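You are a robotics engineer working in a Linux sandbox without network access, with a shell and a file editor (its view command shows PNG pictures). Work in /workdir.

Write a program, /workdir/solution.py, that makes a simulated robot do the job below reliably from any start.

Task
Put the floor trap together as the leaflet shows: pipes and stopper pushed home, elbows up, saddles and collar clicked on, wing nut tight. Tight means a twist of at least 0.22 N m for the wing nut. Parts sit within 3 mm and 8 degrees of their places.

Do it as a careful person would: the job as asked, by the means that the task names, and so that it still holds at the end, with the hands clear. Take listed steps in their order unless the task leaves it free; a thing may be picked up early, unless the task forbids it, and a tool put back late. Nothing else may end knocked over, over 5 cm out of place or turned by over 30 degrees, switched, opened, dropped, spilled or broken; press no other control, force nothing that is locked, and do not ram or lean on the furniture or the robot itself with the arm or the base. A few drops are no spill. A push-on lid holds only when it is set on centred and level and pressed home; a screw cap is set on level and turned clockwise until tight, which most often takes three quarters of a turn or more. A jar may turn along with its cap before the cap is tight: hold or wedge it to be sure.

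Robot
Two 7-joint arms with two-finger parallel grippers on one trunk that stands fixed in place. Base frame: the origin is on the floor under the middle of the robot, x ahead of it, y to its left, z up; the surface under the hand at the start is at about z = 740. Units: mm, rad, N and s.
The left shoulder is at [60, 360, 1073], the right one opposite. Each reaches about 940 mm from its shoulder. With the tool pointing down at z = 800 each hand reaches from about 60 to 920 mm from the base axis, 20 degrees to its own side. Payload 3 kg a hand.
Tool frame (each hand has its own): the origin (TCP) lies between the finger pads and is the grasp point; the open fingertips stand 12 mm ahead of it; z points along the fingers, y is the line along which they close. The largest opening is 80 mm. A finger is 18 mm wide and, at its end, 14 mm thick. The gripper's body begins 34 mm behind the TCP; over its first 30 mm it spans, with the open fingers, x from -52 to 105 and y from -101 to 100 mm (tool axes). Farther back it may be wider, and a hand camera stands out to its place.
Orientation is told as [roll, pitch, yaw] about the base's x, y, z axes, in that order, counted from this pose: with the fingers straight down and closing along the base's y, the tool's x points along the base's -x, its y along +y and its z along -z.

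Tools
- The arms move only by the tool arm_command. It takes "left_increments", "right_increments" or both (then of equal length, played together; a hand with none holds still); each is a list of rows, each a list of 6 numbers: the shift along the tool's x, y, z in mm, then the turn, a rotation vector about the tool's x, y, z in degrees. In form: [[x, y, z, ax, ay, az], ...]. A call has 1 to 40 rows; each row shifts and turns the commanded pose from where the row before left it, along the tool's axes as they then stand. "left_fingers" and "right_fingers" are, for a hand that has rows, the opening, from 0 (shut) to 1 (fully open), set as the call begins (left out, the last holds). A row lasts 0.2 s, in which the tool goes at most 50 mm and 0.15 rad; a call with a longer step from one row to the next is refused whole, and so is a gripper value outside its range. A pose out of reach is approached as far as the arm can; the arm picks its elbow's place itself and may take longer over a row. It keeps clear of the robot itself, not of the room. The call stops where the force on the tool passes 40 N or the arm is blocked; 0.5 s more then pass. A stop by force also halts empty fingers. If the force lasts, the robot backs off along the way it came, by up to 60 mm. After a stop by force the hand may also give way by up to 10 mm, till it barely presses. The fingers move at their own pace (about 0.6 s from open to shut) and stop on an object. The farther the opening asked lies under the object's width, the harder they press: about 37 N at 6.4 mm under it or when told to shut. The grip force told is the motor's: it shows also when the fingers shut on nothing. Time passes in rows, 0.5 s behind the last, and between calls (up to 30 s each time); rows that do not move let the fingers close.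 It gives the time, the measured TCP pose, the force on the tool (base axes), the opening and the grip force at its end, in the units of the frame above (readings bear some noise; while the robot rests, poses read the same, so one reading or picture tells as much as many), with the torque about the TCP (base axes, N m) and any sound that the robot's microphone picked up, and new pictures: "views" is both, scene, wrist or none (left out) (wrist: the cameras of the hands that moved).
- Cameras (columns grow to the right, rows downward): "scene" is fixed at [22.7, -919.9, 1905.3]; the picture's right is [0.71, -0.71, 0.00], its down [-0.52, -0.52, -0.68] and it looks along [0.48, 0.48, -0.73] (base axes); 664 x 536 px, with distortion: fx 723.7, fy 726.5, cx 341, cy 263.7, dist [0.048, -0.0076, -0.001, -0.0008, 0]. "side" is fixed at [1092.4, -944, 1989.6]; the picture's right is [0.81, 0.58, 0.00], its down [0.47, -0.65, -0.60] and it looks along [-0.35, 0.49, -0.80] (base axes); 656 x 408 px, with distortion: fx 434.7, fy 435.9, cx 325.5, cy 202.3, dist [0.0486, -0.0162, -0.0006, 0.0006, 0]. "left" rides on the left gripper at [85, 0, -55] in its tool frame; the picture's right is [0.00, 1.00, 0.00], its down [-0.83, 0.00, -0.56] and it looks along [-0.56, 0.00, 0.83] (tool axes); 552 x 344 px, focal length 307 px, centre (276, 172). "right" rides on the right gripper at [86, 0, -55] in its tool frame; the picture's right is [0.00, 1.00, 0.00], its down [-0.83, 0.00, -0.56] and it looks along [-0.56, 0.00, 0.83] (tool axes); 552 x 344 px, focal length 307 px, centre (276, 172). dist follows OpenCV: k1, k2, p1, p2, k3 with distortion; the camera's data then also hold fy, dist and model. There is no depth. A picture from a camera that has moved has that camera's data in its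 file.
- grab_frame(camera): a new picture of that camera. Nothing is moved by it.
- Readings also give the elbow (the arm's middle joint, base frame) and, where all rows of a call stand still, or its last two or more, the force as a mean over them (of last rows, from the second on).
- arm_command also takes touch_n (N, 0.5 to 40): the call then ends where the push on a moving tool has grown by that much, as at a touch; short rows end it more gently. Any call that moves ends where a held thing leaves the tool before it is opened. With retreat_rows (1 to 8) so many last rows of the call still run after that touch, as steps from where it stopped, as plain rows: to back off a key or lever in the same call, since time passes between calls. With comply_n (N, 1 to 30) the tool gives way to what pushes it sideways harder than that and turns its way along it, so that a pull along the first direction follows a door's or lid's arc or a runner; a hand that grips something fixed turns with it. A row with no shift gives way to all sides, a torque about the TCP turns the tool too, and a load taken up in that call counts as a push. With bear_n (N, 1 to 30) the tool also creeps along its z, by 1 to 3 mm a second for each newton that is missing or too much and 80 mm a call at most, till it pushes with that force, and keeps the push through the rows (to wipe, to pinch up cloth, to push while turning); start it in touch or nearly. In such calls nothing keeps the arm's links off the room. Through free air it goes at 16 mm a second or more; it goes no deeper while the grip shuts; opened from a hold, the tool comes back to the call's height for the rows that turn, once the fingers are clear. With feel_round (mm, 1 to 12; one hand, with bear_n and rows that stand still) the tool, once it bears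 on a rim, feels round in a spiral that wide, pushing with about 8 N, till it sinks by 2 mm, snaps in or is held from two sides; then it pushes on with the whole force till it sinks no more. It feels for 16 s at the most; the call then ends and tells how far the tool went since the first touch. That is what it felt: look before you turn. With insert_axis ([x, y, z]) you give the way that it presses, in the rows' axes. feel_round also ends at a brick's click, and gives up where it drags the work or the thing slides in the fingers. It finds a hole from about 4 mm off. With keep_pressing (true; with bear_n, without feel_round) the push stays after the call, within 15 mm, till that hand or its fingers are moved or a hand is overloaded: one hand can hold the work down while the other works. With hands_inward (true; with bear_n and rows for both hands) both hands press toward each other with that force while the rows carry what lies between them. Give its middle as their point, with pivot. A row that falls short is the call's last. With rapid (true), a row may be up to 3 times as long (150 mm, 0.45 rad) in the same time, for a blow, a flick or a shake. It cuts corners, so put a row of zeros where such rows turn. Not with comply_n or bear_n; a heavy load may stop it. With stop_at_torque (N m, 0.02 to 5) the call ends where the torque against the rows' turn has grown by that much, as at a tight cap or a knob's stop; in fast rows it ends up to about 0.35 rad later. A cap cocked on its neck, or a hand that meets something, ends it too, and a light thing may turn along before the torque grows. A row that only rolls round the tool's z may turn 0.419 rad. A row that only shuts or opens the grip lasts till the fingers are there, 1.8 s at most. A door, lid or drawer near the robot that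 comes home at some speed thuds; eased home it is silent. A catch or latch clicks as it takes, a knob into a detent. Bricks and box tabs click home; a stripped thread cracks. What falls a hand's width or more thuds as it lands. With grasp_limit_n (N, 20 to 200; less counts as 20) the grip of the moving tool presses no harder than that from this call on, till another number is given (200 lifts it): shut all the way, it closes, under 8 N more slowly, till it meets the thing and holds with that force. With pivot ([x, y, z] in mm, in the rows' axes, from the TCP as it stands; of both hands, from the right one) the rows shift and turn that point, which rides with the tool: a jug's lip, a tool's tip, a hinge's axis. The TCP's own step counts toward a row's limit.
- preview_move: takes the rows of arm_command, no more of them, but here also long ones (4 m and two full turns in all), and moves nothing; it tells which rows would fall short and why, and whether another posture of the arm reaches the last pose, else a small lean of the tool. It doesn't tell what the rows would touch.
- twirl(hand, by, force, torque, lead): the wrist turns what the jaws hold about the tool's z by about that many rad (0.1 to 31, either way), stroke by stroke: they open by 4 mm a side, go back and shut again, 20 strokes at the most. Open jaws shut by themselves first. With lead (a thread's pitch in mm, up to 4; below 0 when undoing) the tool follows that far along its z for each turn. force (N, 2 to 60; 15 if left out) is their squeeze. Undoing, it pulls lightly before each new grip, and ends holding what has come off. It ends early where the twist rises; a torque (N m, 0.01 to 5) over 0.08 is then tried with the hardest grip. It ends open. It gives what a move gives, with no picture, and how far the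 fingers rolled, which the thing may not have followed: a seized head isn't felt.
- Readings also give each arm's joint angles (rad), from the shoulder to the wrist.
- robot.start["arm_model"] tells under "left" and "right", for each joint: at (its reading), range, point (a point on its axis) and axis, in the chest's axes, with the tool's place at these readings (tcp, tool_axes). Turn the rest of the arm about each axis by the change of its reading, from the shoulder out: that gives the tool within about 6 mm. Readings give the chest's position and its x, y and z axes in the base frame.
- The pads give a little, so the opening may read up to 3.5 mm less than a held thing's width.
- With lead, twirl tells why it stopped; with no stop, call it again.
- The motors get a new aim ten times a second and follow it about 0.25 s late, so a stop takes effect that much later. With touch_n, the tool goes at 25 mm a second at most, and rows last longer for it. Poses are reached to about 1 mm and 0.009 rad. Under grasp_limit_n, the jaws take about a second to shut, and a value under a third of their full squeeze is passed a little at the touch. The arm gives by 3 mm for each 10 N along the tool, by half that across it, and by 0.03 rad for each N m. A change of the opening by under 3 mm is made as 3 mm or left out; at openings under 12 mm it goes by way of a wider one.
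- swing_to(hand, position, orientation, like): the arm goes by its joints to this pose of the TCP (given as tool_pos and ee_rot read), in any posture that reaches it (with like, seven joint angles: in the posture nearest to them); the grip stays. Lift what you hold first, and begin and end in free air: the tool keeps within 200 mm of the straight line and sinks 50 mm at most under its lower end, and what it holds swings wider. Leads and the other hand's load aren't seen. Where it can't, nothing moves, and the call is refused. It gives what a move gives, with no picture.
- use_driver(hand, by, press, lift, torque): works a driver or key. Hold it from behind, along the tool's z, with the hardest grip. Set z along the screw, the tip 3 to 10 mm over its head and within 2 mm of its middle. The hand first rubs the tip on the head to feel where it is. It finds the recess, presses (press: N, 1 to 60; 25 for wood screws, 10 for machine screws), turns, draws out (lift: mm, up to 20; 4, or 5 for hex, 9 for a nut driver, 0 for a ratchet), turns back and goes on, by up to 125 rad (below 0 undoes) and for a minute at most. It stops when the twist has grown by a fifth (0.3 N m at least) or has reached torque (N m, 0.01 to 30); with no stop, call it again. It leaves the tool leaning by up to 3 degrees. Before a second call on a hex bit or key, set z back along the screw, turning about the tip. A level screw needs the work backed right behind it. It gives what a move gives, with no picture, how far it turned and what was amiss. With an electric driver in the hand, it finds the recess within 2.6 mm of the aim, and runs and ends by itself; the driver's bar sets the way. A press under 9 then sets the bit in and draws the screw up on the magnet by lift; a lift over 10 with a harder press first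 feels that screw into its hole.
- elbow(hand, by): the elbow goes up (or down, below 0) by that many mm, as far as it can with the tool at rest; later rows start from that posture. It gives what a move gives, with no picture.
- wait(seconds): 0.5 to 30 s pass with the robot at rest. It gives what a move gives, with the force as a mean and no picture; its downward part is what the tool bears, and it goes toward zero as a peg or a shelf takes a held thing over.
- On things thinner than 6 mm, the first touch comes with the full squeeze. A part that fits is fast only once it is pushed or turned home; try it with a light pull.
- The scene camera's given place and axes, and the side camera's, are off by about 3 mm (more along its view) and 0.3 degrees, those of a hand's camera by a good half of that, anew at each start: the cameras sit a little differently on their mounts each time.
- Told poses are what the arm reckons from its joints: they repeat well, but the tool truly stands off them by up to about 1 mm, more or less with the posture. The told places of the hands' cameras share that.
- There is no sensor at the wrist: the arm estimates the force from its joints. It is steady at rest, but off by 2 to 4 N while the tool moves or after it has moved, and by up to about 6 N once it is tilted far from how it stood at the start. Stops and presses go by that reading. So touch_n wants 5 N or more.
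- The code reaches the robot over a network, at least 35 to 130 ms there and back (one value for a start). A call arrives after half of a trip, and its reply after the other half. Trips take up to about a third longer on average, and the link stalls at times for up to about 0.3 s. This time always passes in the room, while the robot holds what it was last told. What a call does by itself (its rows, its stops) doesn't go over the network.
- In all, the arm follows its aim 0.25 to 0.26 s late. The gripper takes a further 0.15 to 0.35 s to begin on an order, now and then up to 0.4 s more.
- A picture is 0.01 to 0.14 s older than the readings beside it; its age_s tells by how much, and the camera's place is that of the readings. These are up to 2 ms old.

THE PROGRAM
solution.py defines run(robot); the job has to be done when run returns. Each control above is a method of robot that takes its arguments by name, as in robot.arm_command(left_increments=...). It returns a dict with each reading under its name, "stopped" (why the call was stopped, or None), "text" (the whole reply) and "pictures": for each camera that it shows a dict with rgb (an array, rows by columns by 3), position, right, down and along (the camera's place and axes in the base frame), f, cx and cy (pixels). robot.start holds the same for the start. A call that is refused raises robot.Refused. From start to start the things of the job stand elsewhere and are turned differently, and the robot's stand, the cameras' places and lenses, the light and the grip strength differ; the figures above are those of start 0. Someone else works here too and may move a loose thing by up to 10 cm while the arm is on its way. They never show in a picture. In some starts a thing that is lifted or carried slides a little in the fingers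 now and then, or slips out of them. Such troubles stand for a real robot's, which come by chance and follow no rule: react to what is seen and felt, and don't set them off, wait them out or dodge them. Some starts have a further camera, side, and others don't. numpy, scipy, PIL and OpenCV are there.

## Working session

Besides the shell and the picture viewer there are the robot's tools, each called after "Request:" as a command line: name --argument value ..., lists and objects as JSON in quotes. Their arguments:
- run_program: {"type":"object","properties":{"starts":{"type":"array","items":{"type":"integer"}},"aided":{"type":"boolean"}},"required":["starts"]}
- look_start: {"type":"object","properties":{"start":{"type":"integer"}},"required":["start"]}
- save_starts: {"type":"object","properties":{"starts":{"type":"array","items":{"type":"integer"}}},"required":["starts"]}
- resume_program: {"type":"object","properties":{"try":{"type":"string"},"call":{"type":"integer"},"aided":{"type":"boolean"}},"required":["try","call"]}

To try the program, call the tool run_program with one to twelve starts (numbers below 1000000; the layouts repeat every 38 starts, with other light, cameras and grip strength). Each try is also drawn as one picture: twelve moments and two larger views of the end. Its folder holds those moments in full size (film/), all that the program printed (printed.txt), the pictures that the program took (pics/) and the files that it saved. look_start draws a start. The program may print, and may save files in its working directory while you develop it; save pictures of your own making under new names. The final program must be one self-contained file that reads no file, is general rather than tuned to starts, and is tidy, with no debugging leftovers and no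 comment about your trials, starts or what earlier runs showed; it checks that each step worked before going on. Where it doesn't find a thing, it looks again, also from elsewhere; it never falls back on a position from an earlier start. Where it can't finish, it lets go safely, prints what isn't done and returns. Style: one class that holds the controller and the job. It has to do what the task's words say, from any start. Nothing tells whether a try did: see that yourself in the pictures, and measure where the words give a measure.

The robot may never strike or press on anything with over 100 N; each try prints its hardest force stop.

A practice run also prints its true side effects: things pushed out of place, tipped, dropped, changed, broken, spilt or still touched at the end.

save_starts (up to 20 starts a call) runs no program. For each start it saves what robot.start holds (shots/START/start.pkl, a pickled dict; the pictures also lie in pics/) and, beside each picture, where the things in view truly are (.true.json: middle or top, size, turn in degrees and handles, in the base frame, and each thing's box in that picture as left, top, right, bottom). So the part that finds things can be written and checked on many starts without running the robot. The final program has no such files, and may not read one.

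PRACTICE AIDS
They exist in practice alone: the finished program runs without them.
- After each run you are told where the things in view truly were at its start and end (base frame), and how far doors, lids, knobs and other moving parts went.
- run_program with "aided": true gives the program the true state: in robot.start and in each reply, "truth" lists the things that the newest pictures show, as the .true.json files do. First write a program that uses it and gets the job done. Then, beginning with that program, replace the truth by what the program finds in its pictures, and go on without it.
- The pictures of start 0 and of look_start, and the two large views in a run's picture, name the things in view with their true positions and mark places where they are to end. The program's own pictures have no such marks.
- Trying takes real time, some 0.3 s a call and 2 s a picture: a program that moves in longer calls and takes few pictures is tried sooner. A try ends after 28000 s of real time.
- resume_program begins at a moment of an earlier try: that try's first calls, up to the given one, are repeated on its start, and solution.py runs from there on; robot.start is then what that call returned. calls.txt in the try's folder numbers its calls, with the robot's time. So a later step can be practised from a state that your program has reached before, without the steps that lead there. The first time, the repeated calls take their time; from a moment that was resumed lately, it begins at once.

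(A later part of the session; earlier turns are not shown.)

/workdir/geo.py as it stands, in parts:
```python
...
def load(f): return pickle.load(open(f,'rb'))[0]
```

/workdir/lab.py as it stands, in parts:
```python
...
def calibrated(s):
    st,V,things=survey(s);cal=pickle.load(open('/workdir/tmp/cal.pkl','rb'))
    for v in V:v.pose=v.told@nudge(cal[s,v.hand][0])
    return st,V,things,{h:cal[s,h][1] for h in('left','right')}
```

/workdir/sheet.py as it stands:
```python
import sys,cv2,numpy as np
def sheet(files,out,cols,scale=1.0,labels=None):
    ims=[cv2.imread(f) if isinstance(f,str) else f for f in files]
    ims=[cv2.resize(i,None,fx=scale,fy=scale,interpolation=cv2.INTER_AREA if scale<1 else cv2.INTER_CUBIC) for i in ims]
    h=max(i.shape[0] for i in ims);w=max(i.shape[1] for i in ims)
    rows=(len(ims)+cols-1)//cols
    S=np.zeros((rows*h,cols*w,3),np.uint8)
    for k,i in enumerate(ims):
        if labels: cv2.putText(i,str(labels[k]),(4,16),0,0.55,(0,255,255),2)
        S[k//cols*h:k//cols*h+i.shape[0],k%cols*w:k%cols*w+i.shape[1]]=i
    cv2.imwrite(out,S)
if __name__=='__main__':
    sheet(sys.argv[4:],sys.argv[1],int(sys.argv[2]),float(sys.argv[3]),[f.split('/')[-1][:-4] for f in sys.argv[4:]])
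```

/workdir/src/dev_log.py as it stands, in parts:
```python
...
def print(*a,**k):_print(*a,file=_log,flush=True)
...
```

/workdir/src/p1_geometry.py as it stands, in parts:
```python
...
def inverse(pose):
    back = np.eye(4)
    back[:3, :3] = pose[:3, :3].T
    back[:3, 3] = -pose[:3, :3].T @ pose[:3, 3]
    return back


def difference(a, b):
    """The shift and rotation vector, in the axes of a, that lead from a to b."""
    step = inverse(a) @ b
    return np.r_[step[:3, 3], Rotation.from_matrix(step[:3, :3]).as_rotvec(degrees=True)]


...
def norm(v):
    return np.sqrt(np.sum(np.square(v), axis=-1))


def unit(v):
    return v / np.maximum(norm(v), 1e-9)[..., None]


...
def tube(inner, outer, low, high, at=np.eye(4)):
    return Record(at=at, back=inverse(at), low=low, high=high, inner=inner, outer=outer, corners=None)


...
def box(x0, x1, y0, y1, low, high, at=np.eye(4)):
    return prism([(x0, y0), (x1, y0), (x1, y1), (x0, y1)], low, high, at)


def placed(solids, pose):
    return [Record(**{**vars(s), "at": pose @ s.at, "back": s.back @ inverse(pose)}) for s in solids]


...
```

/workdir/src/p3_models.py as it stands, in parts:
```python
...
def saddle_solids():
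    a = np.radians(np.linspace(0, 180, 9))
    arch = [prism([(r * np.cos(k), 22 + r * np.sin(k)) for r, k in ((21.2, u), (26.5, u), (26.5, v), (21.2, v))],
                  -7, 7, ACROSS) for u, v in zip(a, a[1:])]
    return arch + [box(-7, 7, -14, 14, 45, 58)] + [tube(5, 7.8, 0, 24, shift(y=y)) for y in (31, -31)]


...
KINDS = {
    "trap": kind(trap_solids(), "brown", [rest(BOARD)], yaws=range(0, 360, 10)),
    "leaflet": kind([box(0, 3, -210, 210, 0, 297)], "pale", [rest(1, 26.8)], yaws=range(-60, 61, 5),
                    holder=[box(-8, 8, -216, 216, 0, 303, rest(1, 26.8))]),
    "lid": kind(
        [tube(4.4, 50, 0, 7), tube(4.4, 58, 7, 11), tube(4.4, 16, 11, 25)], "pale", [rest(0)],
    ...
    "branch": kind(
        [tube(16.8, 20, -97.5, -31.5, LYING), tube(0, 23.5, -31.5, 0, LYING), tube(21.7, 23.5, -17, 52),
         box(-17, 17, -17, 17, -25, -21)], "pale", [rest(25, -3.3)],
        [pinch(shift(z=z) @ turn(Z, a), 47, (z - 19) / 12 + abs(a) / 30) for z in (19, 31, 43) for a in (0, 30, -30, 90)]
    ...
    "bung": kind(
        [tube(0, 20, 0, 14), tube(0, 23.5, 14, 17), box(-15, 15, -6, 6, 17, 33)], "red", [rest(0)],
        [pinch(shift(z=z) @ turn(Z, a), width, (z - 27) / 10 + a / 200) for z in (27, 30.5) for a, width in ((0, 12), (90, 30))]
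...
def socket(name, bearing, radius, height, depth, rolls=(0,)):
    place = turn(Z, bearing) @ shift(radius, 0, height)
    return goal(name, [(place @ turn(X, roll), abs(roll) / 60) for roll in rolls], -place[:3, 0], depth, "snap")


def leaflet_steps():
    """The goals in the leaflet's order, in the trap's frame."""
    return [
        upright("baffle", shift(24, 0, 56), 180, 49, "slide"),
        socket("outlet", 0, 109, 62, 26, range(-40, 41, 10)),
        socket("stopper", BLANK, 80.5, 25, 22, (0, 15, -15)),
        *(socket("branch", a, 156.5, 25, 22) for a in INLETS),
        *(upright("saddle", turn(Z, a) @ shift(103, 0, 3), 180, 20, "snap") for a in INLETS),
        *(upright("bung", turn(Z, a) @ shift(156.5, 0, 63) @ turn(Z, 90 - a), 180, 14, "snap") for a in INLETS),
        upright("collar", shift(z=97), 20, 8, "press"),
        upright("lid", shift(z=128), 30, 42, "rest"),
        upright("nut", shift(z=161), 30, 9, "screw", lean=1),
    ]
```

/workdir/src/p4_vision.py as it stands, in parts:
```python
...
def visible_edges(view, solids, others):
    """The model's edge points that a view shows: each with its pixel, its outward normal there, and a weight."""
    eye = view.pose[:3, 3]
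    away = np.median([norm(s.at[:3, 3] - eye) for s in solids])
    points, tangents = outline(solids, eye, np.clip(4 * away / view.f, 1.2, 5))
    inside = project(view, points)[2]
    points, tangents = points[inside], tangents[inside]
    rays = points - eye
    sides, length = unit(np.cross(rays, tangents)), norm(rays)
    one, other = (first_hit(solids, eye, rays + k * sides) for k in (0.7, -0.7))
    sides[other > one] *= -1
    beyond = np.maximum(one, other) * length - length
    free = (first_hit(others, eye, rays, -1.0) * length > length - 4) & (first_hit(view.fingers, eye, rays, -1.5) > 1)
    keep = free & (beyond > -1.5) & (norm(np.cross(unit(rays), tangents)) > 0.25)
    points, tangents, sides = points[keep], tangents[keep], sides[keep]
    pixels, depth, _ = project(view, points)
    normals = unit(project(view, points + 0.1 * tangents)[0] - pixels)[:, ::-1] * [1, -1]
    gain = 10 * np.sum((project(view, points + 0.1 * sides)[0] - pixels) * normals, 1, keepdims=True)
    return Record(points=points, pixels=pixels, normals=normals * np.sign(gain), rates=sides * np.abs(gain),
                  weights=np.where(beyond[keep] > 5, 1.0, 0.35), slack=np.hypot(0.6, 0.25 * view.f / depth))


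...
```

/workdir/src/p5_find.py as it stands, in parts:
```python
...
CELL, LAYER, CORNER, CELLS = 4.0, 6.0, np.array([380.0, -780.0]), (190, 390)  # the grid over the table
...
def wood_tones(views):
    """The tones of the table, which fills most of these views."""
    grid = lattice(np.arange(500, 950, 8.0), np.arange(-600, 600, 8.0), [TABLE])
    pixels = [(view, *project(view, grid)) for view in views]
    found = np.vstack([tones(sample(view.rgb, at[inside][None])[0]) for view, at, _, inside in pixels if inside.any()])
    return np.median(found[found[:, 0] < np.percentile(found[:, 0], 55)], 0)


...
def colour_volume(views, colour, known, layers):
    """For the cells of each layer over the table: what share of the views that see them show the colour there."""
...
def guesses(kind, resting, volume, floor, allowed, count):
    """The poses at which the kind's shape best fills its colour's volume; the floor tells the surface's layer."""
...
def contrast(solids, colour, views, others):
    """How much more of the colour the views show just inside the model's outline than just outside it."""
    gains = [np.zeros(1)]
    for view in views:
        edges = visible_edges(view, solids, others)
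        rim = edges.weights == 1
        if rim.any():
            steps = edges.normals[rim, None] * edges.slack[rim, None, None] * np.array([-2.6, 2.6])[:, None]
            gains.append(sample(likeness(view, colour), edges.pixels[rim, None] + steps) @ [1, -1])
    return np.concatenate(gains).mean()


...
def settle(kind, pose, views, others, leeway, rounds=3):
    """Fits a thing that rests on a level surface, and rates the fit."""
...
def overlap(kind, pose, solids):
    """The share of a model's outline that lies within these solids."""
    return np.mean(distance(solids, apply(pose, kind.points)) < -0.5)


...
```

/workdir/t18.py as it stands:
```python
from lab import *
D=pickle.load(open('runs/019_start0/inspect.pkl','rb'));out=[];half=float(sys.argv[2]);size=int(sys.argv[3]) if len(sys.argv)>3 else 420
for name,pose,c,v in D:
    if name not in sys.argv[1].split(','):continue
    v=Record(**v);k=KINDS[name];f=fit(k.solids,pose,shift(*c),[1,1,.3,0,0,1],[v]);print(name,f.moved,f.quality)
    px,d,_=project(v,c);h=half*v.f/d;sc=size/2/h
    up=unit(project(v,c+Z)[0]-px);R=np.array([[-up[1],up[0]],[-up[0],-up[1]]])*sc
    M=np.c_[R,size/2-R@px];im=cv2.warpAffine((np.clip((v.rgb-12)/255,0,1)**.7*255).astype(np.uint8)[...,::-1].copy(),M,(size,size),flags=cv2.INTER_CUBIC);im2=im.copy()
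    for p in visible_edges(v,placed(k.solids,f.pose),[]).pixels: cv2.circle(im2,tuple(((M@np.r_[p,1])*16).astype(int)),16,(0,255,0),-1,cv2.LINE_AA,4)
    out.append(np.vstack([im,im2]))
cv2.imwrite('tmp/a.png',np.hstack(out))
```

View /workdir/tmp/b.png

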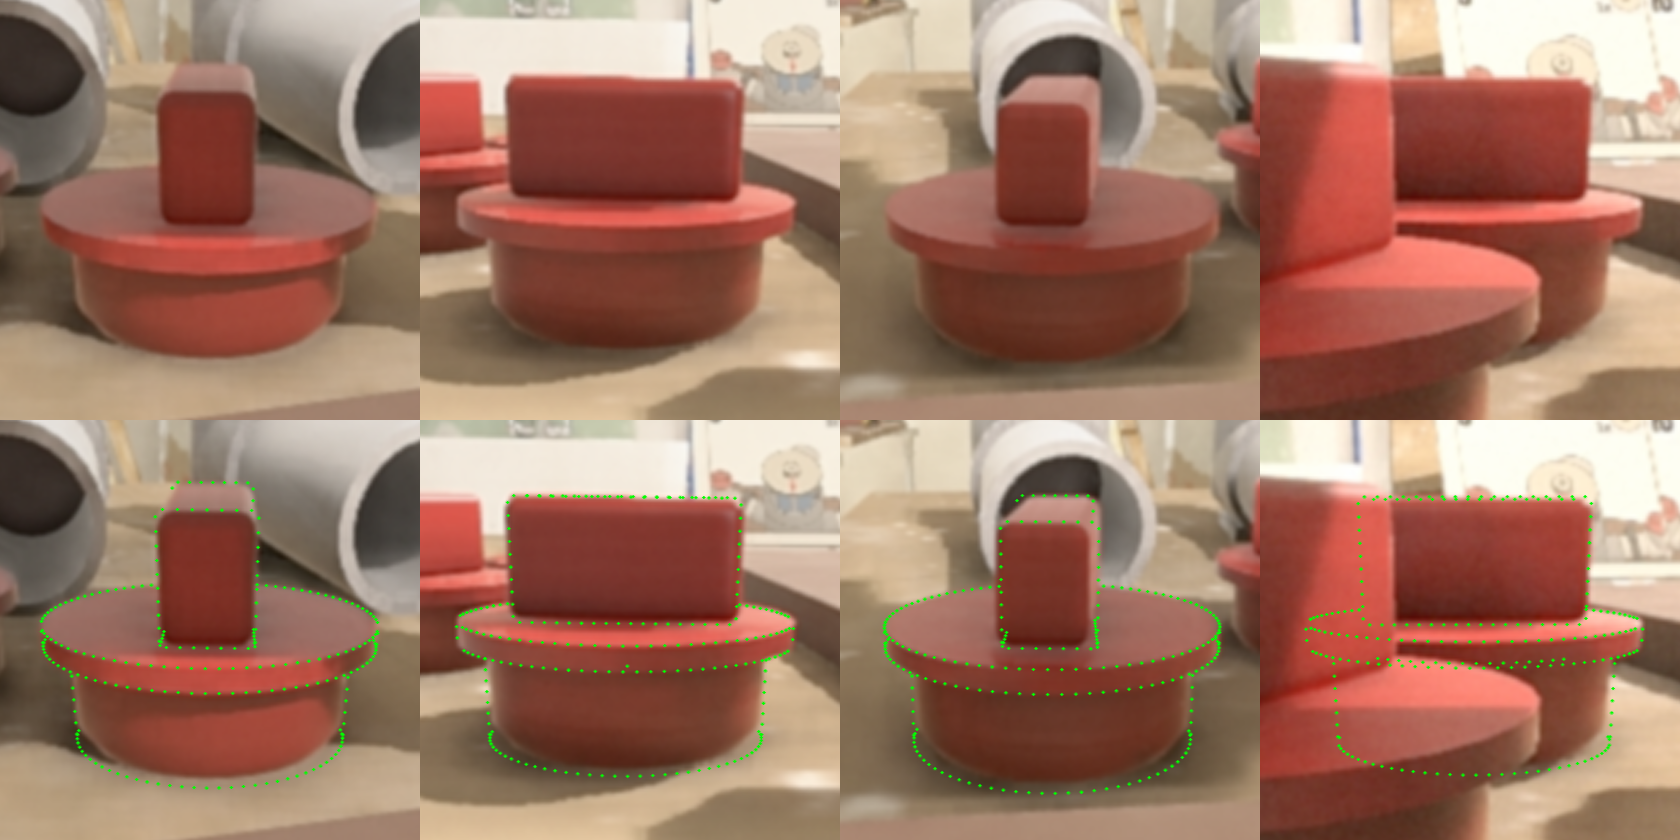

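View /workdir/tmp/c.png

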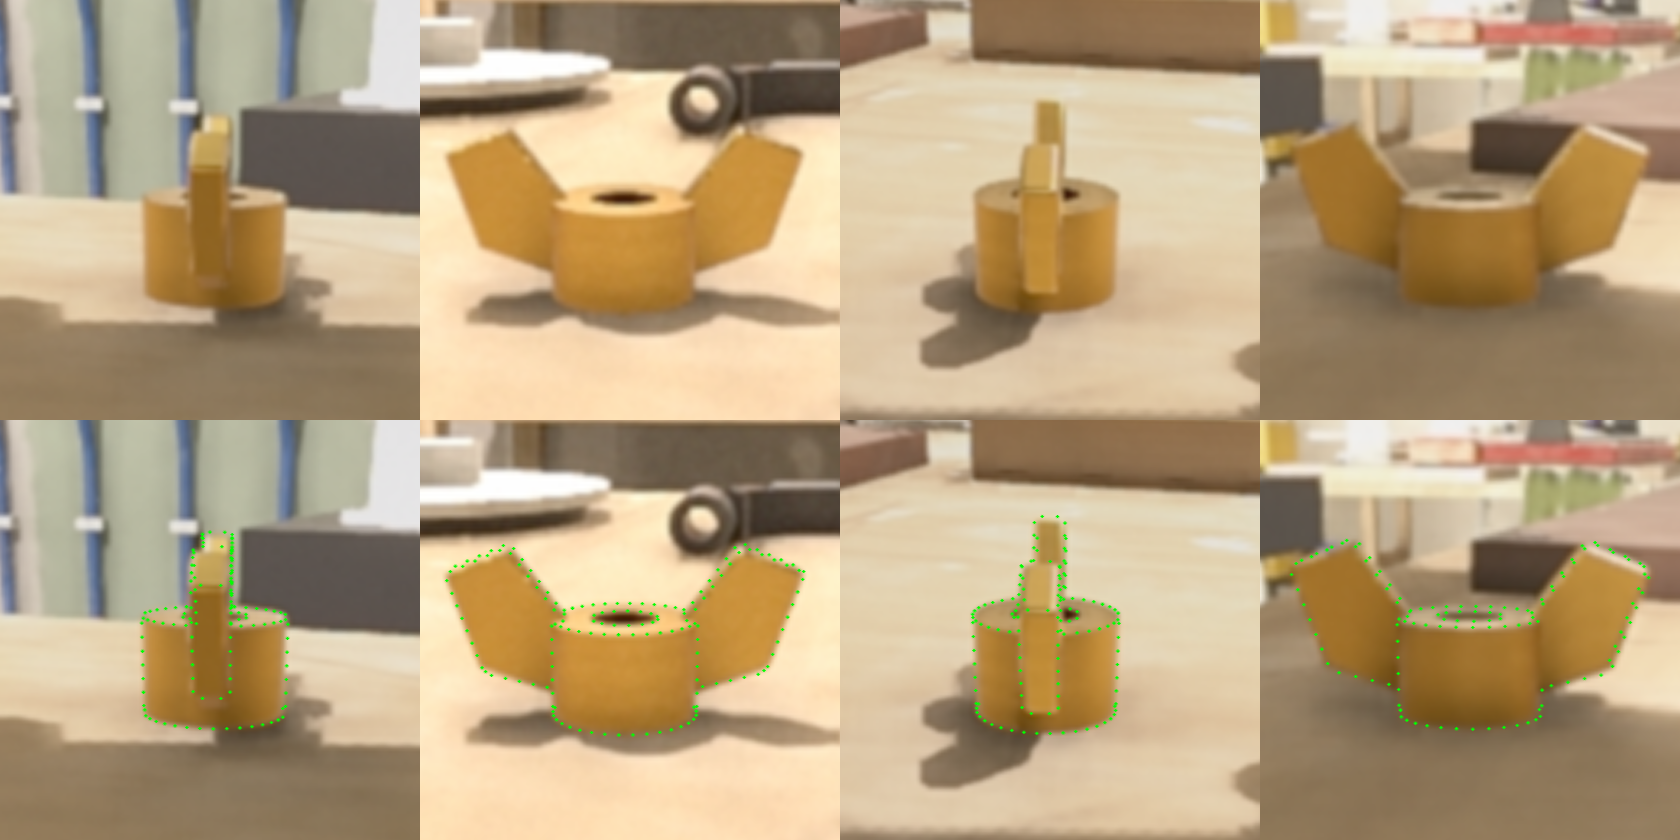

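```bash
cd /workdir; export OMP_NUM_THREADS=1; cp tmp/a.png tmp/b.png; python3 t18.py lid,collar 70 500
```

```text
lid [ 0.05  0.01 -0.17  0.    0.    0.  ] 0.5524525014997757
lid [-1.23 -0.13 -0.03  0.    0.    0.  ] 0.6466710846652182
collar [ 0.4   0.28 -0.4   0.    0.   -0.  ] 0.505841198238582
```

View /workdir/tmp/b.png

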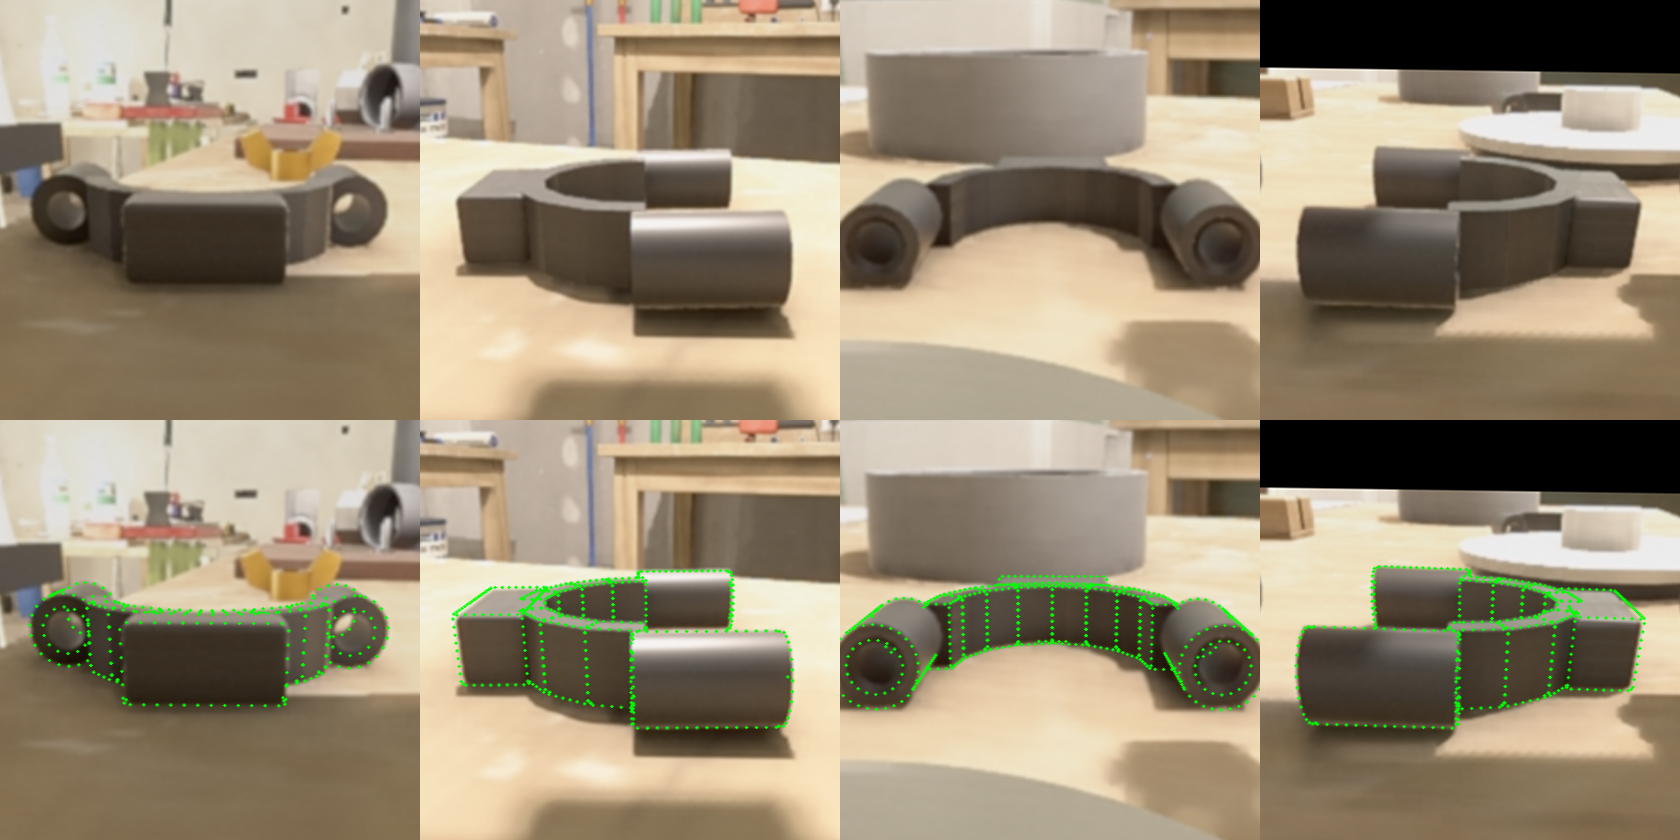

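View /workdir/tmp/a.png

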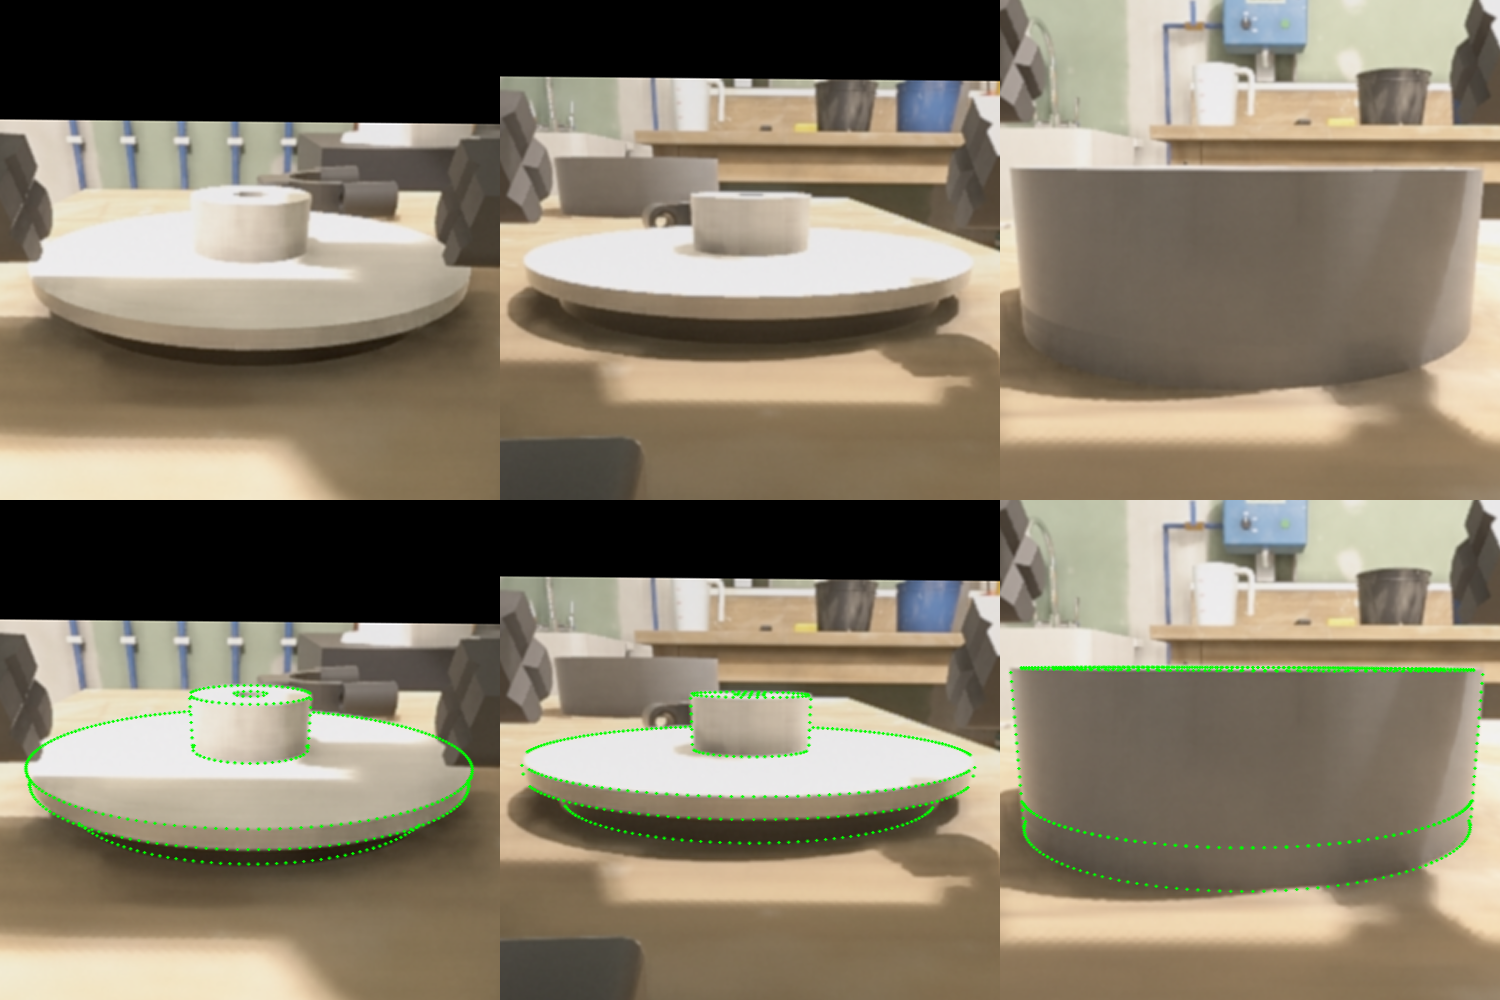

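```bash
cd /workdir; grep -n "TAKE outlet" -A22 runs/016_start0/printed.txt | tail -32 | cut -c1-130; echo; sed -n '/#557 t1014/,/#611/p' runs/018_start0/log.txt | cut -c1-100 | grep enter | head -24; cat t7.py
```

```text
85-   #165 arm_command l [ 569.5 -221.2  836.1] F[-2 -2 -2] T-0.10 w48.8  hardest press of base, trunk or arm so far: 39 N
86-   #166 swing_to l [ 567.8 -220.5  836. ] F[-1  0 -2] T-0.18 w48.8  hardest press of base, trunk or arm so far: 39 N
87-   #167 arm_command l [ 567.8 -220.   821.1] F[-1  1 -1] T-0.10 w48.8  hardest press of base, trunk or arm so far: 39 N
88-   held [ 2.6  0.8 -0.2  0.  -0.3 -1.1] q 0.79/178 0.79/178
89-   #169 arm_command l [ 565.9 -219.4  788.4] F[-2 -3 -1] T-0.07 w48.8  hardest press of base, trunk or arm so far: 39 N
90-   #170 arm_command l [ 565.7 -219.3  780.7] F[-2 -1  1] T-0.17 w48.6 stopped in row 12 (left hand): the force on the tool chan
91-   #171 arm_command l [ 565.7 -219.3  780.7] F[-2 -1  1] T-0.16 w48.6  hardest press of base, trunk or arm so far: 39 N
92-   #172 arm_command l [ 565.7 -219.3  780.8] F[-2 -1  1] T-0.17 w61.8  hardest press of base, trunk or arm so far: 39 N
93-   #173 arm_command l [ 565.3 -219.1  840.2] F[-2  0 -2] T-0.12 w61.8  hardest press of base, trunk or arm so far: 39 N
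94:#173 t381 TAKE outlet r [ 600. -220.  779.] cost 2.4 w50 lean 13>14 skew 0 home
95-   #174 arm_command r [ 380.4 -500.1 1089.4] F[ 0  0 -2] T0.02 w80.0  hardest press of base, trunk or arm so far: 39 N
96-   #175 arm_command l [ 378.9  501.7 1087.3] F[-1 -1  0] T0.00 w61.8  hardest press of base, trunk or arm so far: 39 N
97-   #176 swing_to l [ 382.1  501.4 1089.5] F[-2 -2 -2] T-0.16 w61.8  hardest press of base, trunk or arm so far: 39 N
98-   #177 arm_command l [ 381.9  501.3 1089.5] F[-2 -2 -2] T-0.14 w61.8  hardest press of base, trunk or arm so far: 39 N
99-   #178 arm_command r [ 611.1 -220.2  895.7] F[ 0 -1 -1] T-0.01 w80.0  hardest press of base, trunk or arm so far: 39 N
100-   #179 arm_command r [ 610.6 -220.   883.3] F[ 0  0 -2] T0.01 w80.0  hardest press of base, trunk or arm so far: 39 N
101-   #181 arm_command r [ 609.7 -214.   823.1] F[-1  0 -1] T-0.03 w80.0  hardest press of base, trunk or arm so far: 39 N
102-   #183 arm_command r [ 609.8 -213.7  783.4] F[ 0 -1  0] T0.11 w80.0  hardest press of base, trunk or arm so far: 39 N
103-   #184 arm_command r [ 609.8 -213.6  783.4] F[ 0 -1 -1] T0.09 w48.6  hardest press of base, trunk or arm so far: 39 N
104-   #185 arm_command r [ 609.7 -213.7  807.9] F[ 0  0 -3] T0.00 w48.6  hardest press of base, trunk or arm so far: 39 N
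105-   seen [-0.9  6.   0.4] q0.57 w 48.6
106-   #186 arm_command r [848.7 -81.5 898.3] F[-1  0 -2] T-0.01 w48.6  hardest press of base, trunk or arm so far: 39 N
107-   #187 swing_to r [848.7 -81.8 898.1] F[ 0 -1 -3] T-0.08 w48.6  hardest press of base, trunk or arm so far: 39 N
108-   #188 arm_command r [848.4 -80.8 877.5] F[ 0 -1 -1] T-0.12 w48.6  hardest press of base, trunk or arm so far: 39 N
109-   held [-1.6 -0.1  1.1  0.  -0.4 -0.3] q 0.76/294 0.75/293
110-   seat [-0.  -0.3 -0.2] q0.61/100
111-   #190 arm_command r [849.8 -81.4 819.3] F[ 1  0 -2] T0.05 w48.6  hardest press of base, trunk or arm so far: 39 N
112-   held [ 0.3 -0.1  0.   0.   0.2 -0. ] q 0.76/293 0.75/293
113-   seat [ 0.2 -0.5 -0.4] q0.63/98
114-   #192 arm_command r [849.8 -81.4 818.9] F[ 1 -1 -2] T0.04 w48.6  hardest press of base, trunk or arm so far: 39 N
115-   #193 enter r [849.9 -81.3 817.6] F[ 1 -1 -2] T0.05 w48.6  hardest press of base, trunk or arm so far: 39 N
116-   #194 enter r [837.8 -82.  818.5] F[-1  0 -1] T0.00 w48.6 stopped in row 8 (right hand): the force on the tool changed harde

   #574 enter l [ 541.7 -193.   798.9] F[-2  3  6] T-0.01 w47.2  
   #575 enter l [ 551.1 -186.2  798.8] F[-1  1 -2] T-0.19 w47.2 row 9 (left): F changed by as much a
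   #576 enter l [ 550.7 -188.4  799. ] F[-3  3  8] T-0.15 w47.2  
   #577 enter l [ 551.1 -188.1  798.8] F[-3 -2 -2] T-0.14 w47.2 row 4 (left): F changed by as much a
   #578 enter l [ 550.2 -187.7  798.7] F[ 0 -1  8] T-0.10 w47.2  
   #579 enter l [ 551.3 -186.8  798.4] F[-2  1 -1] T-0.14 w47.2 row 5 (left): F changed by as much a
   #580 enter l [ 549.8 -187.1  798.7] F[1 0 6] T0.07 w47.2  
   #581 enter l [ 551.5 -185.2  798.6] F[-3 -2 -1] T-0.15 w47.2 row 6 (left): F changed by as much a
   #582 enter l [ 550.4 -185.9  798.6] F[0 2 5] T-0.07 w47.2  
   #583 enter l [ 551.9 -184.   798.4] F[ 0  0 -3] T-0.11 w47.2 row 6 (left): F changed by as much a
   #584 enter l [ 550.4 -186.1  798.8] F[-2 -1  4] T0.02 w47.2  
   #585 enter l [ 552.3 -184.   798.6] F[-2 -1 -2] T0.05 w47.2 row 5 (left): F changed by as much as
   #586 enter l [ 551.6 -187.1  798.6] F[-1  2  6] T0.08 w47.2  
   #587 enter l [ 551.9 -187.2  798.6] F[-1 -1 -1] T0.03 w47.2 row 4 (left): F changed by as much as
   #588 enter l [ 551.4 -189.   798.7] F[-1  2  8] T-0.01 w47.2  
   #589 enter l [ 551.9 -188.7  798.6] F[-2 -1 -1] T-0.13 w47.2 row 4 (left): F changed by as much a
   #590 enter l [ 550.8 -188.9  798.6] F[ 0  1 11] T-0.14 w47.2  
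   #591 enter l [ 551.7 -188.5  798.2] F[-2  0  0] T-0.11 w47.2 row 5 (left): F changed by as much a
   #592 enter l [ 548.1 -186.5  798.4] F[ 1 -2  7] T-0.15 w47.2  
   #593 enter l [ 552.2 -183.2  798.3] F[-1 -2 -2] T-0.08 w47.2 row 6 (left): F changed by as much a
   #594 enter l [ 549.2 -183.2  798.5] F[0 0 4] T-0.06 w47.2  
   #595 enter l [ 560.9 -175.4  798.5] F[-2 -3  3] T-0.24 w47.2  
from lab import *
parts=pickle.load(open('tmp/parts.pkl','rb'))
def per(n): return {1:1e-3,12:180}.get(len(KINDS[n].yaws),360)
def err(n,P,s):
    return min((norm(P[:3,3]-Q[:3,3]).round(1),round(abs((heading(P[:3,1])-heading(Q[:3,1])+per(n)/2)%per(n)-per(n)/2))) for m,Q in parts[s] if m==n)
for s in [int(a) for a in sys.argv[1:]] or STARTS:
    st,V,things=survey(s);t0=time.time()
    for h in('left','right'):
        w=wood_tones([v for v in V if v.hand==h and v.tag[0]=='s'])
        for v in V:
            if v.hand==h:v.wood=w
    floor=np.zeros(CELLS,int);allowed=np.ones(CELLS,bool)
    t=time.time();r=search(KINDS['trap'],[v for v in V if v.tag[0]=='s'],[],floor,allowed,1);line='%d trap %.2f %s %.0fs'%(s,r[0].score,err('trap',r[0].pose,s),time.time()-t)
    T={h:calibrate([v for v in V if v.hand==h],r[0].pose)[1] for h in('left','right')};trap=T['right']
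    for v in V:v.pose=trap@inverse(T[v.hand])@v.pose
    known=placed(KINDS['trap'].solids,trap)[1:]
    G=np.stack(np.meshgrid(*[CORNER[i]+CELL*np.arange(CELLS[i]) for i in(0,1)],[746],indexing='ij'),-1).reshape(-1,3)
    floor=2*(distance(placed(KINDS['trap'].solids[:1],trap),G)<0).reshape(CELLS)
    for n in('leaflet','lid','branch','outlet','stopper','collar','baffle','bung','saddle','nut'):
        k=KINDS[n];t=time.time();R=search(k,V,known,floor,allowed,k.count+1);line+=' | '+n[:3]
        for i,r in enumerate(R):
            e=err(n,r.pose,s);line+=' %s%.2f/%.2f%s'%('' if i<k.count else '(',r.quality,r.score,'' if e[0]<3.5 and e[1]<3 or i>=k.count else '!%s,%s'%e)
        for r in R[:k.count]:known+=placed(k.solids,r.pose)
    print(line,'t %.0f'%(time.time()-t0),flush=True)
```

```bash
cd /workdir; sed -n '116,150p' runs/016_start0/printed.txt | sed 's/hardest press.*//' | cut -c1-90; grep -n "TAKE baffle" -A28 runs/016_start0/printed.txt | sed 's/hardest press.*//' | cut -c1-90 | tail -18
```

```text
   #194 enter r [837.8 -82.  818.5] F[-1  0 -1] T0.00 w48.6 stopped in row 8 (right hand):
   #195 enter r [840.3 -84.1 817.9] F[-1  0 -2] T-0.08 w48.6  
   #196 enter r [839.8 -84.1 818.8] F[-1  0 -2] T-0.06 w48.6 stopped in row 3 (right hand)
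   #197 enter r [841.9 -83.2 818.9] F[ 0 -1 -2] T-0.01 w48.6  
   #198 enter r [838.1 -82.6 818.7] F[ 1 -1 -2] T0.03 w48.6 stopped in row 4 (right hand):
   #199 enter r [840.8 -81.7 819.2] F[-1  0 -2] T0.03 w48.6  
   #200 enter r [818.3 -81.4 819.4] F[ 0  0 -2] T-0.11 w48.6  
   ahead 2.6
   #201 arm_command r [816.8 -81.3 819.5] F[ 1  0 -1] T-0.15 w48.6  
   #202 arm_command r [816.6 -81.5 819.5] F[ 4  1 -2] T-0.17 w48.6  
   #203 arm_command r [816.3 -81.6 819.5] F[ 9  2 -3] T-0.13 w48.6  
   #204 arm_command r [816.  -82.  819.6] F[14  4 -4] T-0.32 w48.6  
   #205 arm_command r [815.3 -81.4 818.6] F[22  7 -8] T-0.27 w48.6  heard: snap | 
   push True calls 5 F [21.7  7.  -8.5] ahead -0.4
   #206 arm_command r [815.3 -81.3 818.4] F[ 1  0 -3] T-0.12 w48.6  
   #207 arm_command r [815.4 -81.3 818.5] F[-1  1  0] T-0.16 w79.5  
   #208 arm_command r [815.2 -80.8 888. ] F[-1  0 -1] T-0.06 w79.5  
   verify [-0.2  0.6  0.1  0.   0.1  0.1] q0.71/213
#209 t441 TAKE stopper l [831. 193. 763.] cost 2.9 w45 lean 20>20 skew 0 home
   #210 arm_command l [ 381.8  501.4 1089.5] F[-2 -1 -1] T-0.04 w57.8  
   #211 arm_command r [ 381.5 -501.1 1091.1] F[ 0 -1 -2] T-0.04 w79.5  
   #212 swing_to r [ 381.1 -500.  1089.8] F[ 0 -1 -1] T0.08 w79.5  
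   #213 arm_command r [ 381.  -499.9 1090. ] F[ 0 -1 -1] T0.07 w79.5  
   #214 arm_command l [834.1 212.4 878.7] F[-2  0  1] T0.04 w57.8  
   #215 arm_command l [834.2 211.1 866.5] F[-1 -1  0] T-0.02 w57.8  
   #217 arm_command l [834.  212.1 805.2] F[-1 -1  1] T0.09 w57.8  
   #219 arm_command l [833.5 211.5 766. ] F[-2 -1  0] T0.06 w57.8  
   #220 arm_command l [833.6 211.5 766.1] F[-2 -1  0] T0.05 w45.3  
   #221 arm_command l [833.6 211.9 790. ] F[-2  0 -3] T0.11 w45.3  
   seen [0.  0.4 0.2] q0.55 w 45.3
   #222 arm_command l [591.7  -2.5 908.4] F[-1 -2 -1] T-0.07 w45.3  
   #223 arm_command l [592.1  -2.7 841.2] F[-2  0  0] T0.00 w45.3  
   held [-0.1  0.6  0.7 -0.1 -0.1  0. ] q 0.79/40 0.80/40
   seat [-0.3  0.  -0.5] q0.63/231
   #225 arm_command l [591.   -3.1 781.4] F[0 0 0] T0.06 w45.3  
55-   seen [-0.9 -0.5 -0.1] q0.40 w 31.4
56-   #139 arm_command r [ 718.   -80.8 1031.5] F[-1  0 -1] T-0.11 w31.4  
57-   #140 swing_to r [ 717.9  -80.2 1032. ] F[-1  0 -2] T0.05 w31.4  
58-   #141 arm_command r [ 717.9  -80.6 1009. ] F[-1  0 -1] T0.06 w31.4  
59-   held [-1.5 -0.2 -0.1  0.1 -1.2 -0. ] q 0.70/147 0.70/147
60-   seat [-0.3  0.   0.1] q0.56/316
61-   #143 arm_command r [719.7 -80.5 948.8] F[ 0 -1 -1] T0.07 w31.4  
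62-   held [-0.2  0.  -0.5  0.1  0.2 -0. ] q 0.69/147 0.69/147
63-   seat [-0.2  0.2 -0. ] q0.63/403
64-   #145 arm_command r [719.7 -80.4 949.1] F[ 1 -1 -1] T0.07 w31.4  
65-   #146 enter r [719.7 -80.4 949.1] F[ 0 -1 -1] T0.07 w31.4  
66-   #147 enter r [719.8 -80.7 891.5] F[-1  0 -1] T0.15 w31.4  
67-   ahead -0.2
68-   #148 arm_command r [719.8 -80.7 891.6] F[-1  0 -1] T0.15 w31.4  
69-   #149 arm_command r [719.8 -80.7 891.6] F[-1  0 -1] T0.15 w44.3  
70-   #150 arm_command r [719.8 -80.6 961.4] F[ 0 -1 -3] T-0.19 w44.3  
71-   verify [-0.4  0.6  0.4  0.2  0.3  0.3] q0.51/77
72-#151 t336 TAKE outlet l [817. 294. 771.] cost 7.3 w50 lean 2>3 skew 0 [ 600. -220.  779
```

```bash
cd /workdir; export OMP_NUM_THREADS=1; python3 t7.py 0 10 21 > tmp/before.txt; python3 - <<'E'
import re
def sub(f,a,b):
    s=open(f).read();assert a in s,(f,a);open(f,'w').write(s.replace(a,b))
m='src/p3_models.py'
sub(m,'''tube(21.7, 23.5, -17, 52),
         box(-17, 17, -17, 17, -25, -21)]''','''tube(21.7, 23.5, -10, 52),
         tube(0, 15, -19, -10), box(-17, 17, -17, 17, -25, -19.3)]''')
sub(m,'[tube(0, 20, 0, 14), tube(0, 23.5, 14, 17), box(-15, 15, -6, 6, 17, 33)]','[tube(0, 17, 0, 3), tube(0, 19.8, 2.6, 14), tube(0, 23.5, 14, 17), box(-14.7, 14.7, -5.8, 5.8, 17, 32.6)]')
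sub(m,'box(-7, 7, -14, 14, 45, 58)','box(-6.8, 6.8, -13.8, 13.8, 45, 57.6)')
sub(m,'socket("branch", a, 156.5, 25, 22)','socket("branch", a, 156.5, 25.6, 22)')
v='src/p4_vision.py'
sub(v,'''    keep = free & (beyond > -1.5) & (norm(np.cross(unit(rays), tangents)) > 0.25)
''','''    creased = np.abs(one + other - 2) * length > 0.45
    keep = free & creased & (beyond > -1.5) & (norm(np.cross(unit(rays), tangents)) > 0.25)
''')
sub(v,'''    return Record(points=points, pixels=pixels, normals=normals * np.sign(gain), rates=sides * np.abs(gain),
                  weights=np.where(beyond[keep] > 5, 1.0, 0.35), slack''','''    _, patch, crowd = np.unique(pixels // 3 @ (1, 1000), return_inverse=True, return_counts=True)
    rim = beyond[keep] > 5
    return Record(points=points, pixels=pixels, normals=normals * np.sign(gain), rates=sides * np.abs(gain), rim=rim,
                  weights=np.where(rim, 1.0, 0.35) / crowd[patch], slack''')
sub('src/p5_find.py','''        rim = edges.weights == 1
        if rim.any():
''','''        if (rim := edges.rim).any():
''')
E
python3 t7.py 0 10 21 > tmp/after.txt; cat tmp/before.txt tmp/after.txt
```

```text
0 trap 0.34 (np.float64(0.9), 0) 2s | lea 0.51/0.93 (0.44/0.74 | lid 0.65/1.02 (0.09/0.14 | bra 0.48/0.80 0.46/0.77 0.41/0.70 (0.13/0.25 | out 0.58/0.96 (0.16/0.36 | sto 0.56/0.87 (0.13/0.30 | col 0.51/0.80 (0.13/0.15 | baf 0.45/0.67 (0.15/0.19 | bun 0.52/0.88 0.46/0.77 0.47/0.75 | sad 0.44/0.67 0.43/0.60 0.39/0.59 (0.31/0.58 | nut 0.49/0.84 (0.17/0.25 t 38
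10 trap 0.42 (np.float64(1.2), 0) 2s | lea 0.47/0.74 (0.32/0.47 | lid 0.76/1.15 (0.09/0.13 | bra 0.46/0.76 0.46/0.78!3.5,0 0.43/0.76 (0.14/0.24 | out 0.59/0.98!4.0,0 | sto 0.51/0.89!3.5,1 | col 0.56/0.90 (0.14/0.16 | baf 0.50/0.73 (0.31/0.39 | bun 0.50/0.85 0.48/0.82 0.42/0.76!3.2,6 (0.15/0.20 | sad 0.51/0.78 0.52/0.74 0.44/0.52 (0.16/0.19 | nut 0.51/0.76 (0.14/0.22 t 38
21 trap 0.34 (np.float64(5.1), 1) 2s | lea 0.32/0.74 (0.36/0.50 | lid 0.68/1.02 (0.10/0.14 | bra 0.46/0.77!3.6,0 0.47/0.77 0.44/0.75!3.8,0 (0.11/0.22 | out 0.57/0.95!3.7,0 (0.11/0.19 | sto 0.56/0.94 | col 0.48/0.77 (0.17/0.23 | baf 0.40/0.64 (0.12/0.16 | bun 0.53/0.89 0.51/0.87 0.36/0.66!3.0,23 | sad 0.37/0.62 0.36/0.61 0.34/0.56 (0.32/0.46 | nut 0.38/0.60 (0.17/0.19 t 38
0 trap 0.34 (np.float64(1.0), 1) 2s | lea 0.51/0.97 (0.24/0.27 | lid 0.66/1.03 (0.09/0.14 | bra 0.50/0.81 0.49/0.80 0.44/0.75 (0.15/0.27 | out 0.61/0.98 (0.18/0.37 | sto 0.59/0.90 (0.14/0.22 | col 0.54/0.83 (0.13/0.15 | baf 0.48/0.69 (0.03/0.05 | bun 0.54/0.90 0.54/0.86 0.54/0.84 | sad 0.50/0.73 0.50/0.68 0.47/0.67 (0.26/0.50 | nut 0.51/0.86 (0.24/0.35 t 39
10 trap 0.43 (np.float64(1.2), 0) 2s | lea 0.43/0.83 (0.37/0.57 | lid 0.77/1.17 (0.08/0.12 | bra 0.51/0.82 0.48/0.80 0.48/0.77 (0.16/0.27 | out 0.63/1.02!3.7,0 | sto 0.34/0.57!18.6,180 | col 0.60/0.93 (0.11/0.12 | baf 0.52/0.75 (0.20/0.32 | bun 0.59/0.97 0.52/0.86 0.50/0.86!3.0,6 (0.11/0.17 | sad 0.62/0.85 0.58/0.85 0.51/0.60 (0.16/0.16 | nut 0.52/0.77 (0.16/0.25 t 43
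21 trap 0.35 (np.float64(5.1), 1) 2s | lea 0.54/0.98 (0.35/0.48 | lid 0.68/1.03 (0.10/0.14 | bra 0.51/0.82 0.49/0.81!3.7,0 0.48/0.78!3.9,0 (0.12/0.24 | out 0.60/0.98!3.8,0 (0.11/0.19 | sto 0.59/0.96!3.5,0 | col 0.52/0.81 (0.18/0.25 | baf 0.41/0.64 (0.14/0.18 | bun 0.56/0.91 0.55/0.91 0.41/0.76!3.0,22 | sad 0.43/0.69 0.41/0.67 0.42/0.64 (0.28/0.42 | nut 0.40/0.62 (0.18/0.21 t 43
```

```bash
cd /workdir; export OMP_NUM_THREADS=1; cat > t19.py <<'E'
from lab import *
s=int(sys.argv[1]);n=sys.argv[2]
parts=pickle.load(open('tmp/parts.pkl','rb'))
st,V,things,traps=calibrated(s)
for h in('left','right'):
    w=wood_tones([v for v in V if v.hand==h and v.tag[0]=='s'])
    for v in V:
        if v.hand==h:v.wood=w
trap=traps['right']
for v in V:v.pose=trap@inverse(traps[v.hand])@v.pose
known=placed(KINDS['trap'].solids,trap)[1:]
order=list(KINDS)
for m,P in parts[s]:
    if m!='trap' and order.index(m)<order.index(n):known+=placed(KINDS[m].solids,P)
T=[P for m,P in parts[s] if m==n];k=KINDS[n]
vol=colour_volume(V,k.colour,known,16)
def e(P):return min((difference(Q,P) for Q in T),key=lambda d:norm(d[:3]))[[0,1,5]]
for sc,P in guesses(k,k.rests[0],vol,np.zeros(CELLS,int),np.ones(CELLS,bool),7):
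    f=settle(k,P,V,known,4,2);print('%.2f'%sc,e(P),'->',e(f.pose),'%.2f %.2f'%(f.quality,f.score))
f=settle(k,T[0],V,known,2);print(e(f.pose),f.score)
E
python3 t19.py 10 stopper
```

```text
0.69 [ 0.66  0.37 86.5 ] -> [-1.61  4.66 82.  ] 0.14 0.27
0.69 [  4.24   2.15 176.5 ] -> [  2.63   2.36 179.68] 0.27 0.49
0.68 [  2.45   5.73 -93.5 ] -> [ -0.48   5.52 -97.55] 0.15 0.31
0.68 [ -1.13   3.95 131.5 ] -> [  0.62  -4.67 135.11] 0.11 0.26
0.66 [ 0.66  0.37 -3.5 ] -> [1.12 2.2  0.12] 0.55 0.92
0.66 [  -1.13    3.95 -138.5 ] -> [   1.66    6.09 -135.74] 0.09 0.24
0.65 [ 0.66  0.37 41.5 ] -> [-0.44 -2.12 33.02] 0.13 0.30
[1.09 2.13 0.28] 0.9261481274895096
```

```bash
cd /workdir; export OMP_NUM_THREADS=1; sed -e "s/for n in('leaflet','lid','branch','outlet','stopper','collar','baffle','bung','saddle','nut'):/for n in('leaflet','lid','branch','outlet','stopper'):/" t7.py > t20.py; cat >> t20.py <<'E'
known=known[:-2];k=KINDS['stopper'];T=[P for m,P in parts[s] if m=='stopper']
def e(P):return min((difference(Q,P) for Q in T),key=lambda d:norm(d[:3]))[[0,1,5]]
vol=colour_volume(V,k.colour,known,16)
for sc,P in guesses(k,k.rests[0],vol,floor,allowed,11):
    f=settle(k,P,V,known,4,2);print('%.2f'%sc,e(P),'->',e(f.pose),'%.2f %.2f'%(f.quality,f.score),overlap(k,f.pose,known))
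E
python3 t20.py 10
```

```text
10 trap 0.43 (np.float64(1.2), 0) 2s | lea 0.43/0.83 (0.37/0.57 | lid 0.77/1.17 (0.08/0.12 | bra 0.51/0.82 0.48/0.80 0.48/0.77 (0.16/0.27 | out 0.63/1.02!3.7,0 | sto 0.34/0.57!18.6,180 t 18
0.70 [ 0.66  0.37 86.5 ] -> [ 4.43 -0.06 95.06] 0.13 0.28 0.0
0.69 [  4.24   2.15 146.5 ] -> [  0.7    3.9  156.72] 0.17 0.34 0.0
0.67 [  2.45   5.73 -93.5 ] -> [ -1.85   6.37 -95.71] 0.13 0.29 0.0
0.66 [   4.24    2.15 -153.5 ] -> [   3.27    2.46 -163.72] 0.18 0.40 0.0
0.66 [ 0.66  0.37 26.5 ] -> [ 0.89  0.85 13.19] 0.23 0.51 0.0
0.65 [ -1.13   3.95 -48.5 ] -> [  2.69   9.94 -49.51] 0.11 0.27 0.0
0.51 [ 23.92   7.5  176.5 ] -> [  18.32    3.41 -179.8 ] 0.34 0.57 0.0
0.51 [ 20.34   5.71 101.5 ] -> [ 14.68   6.67 111.19] 0.11 0.18 0.0
0.50 [-15.45  -3.19 131.5 ] -> [-15.5    0.74 125.07] 0.07 0.09 0.0
0.50 [-20.81  -1.39  -3.5 ] -> [-24.87   0.17  -3.17] 0.12 0.16 0.0
0.50 [-19.02   3.97 -93.5 ] -> [-18.2    9.47 -92.02] 0.09 0.13 0.0
```

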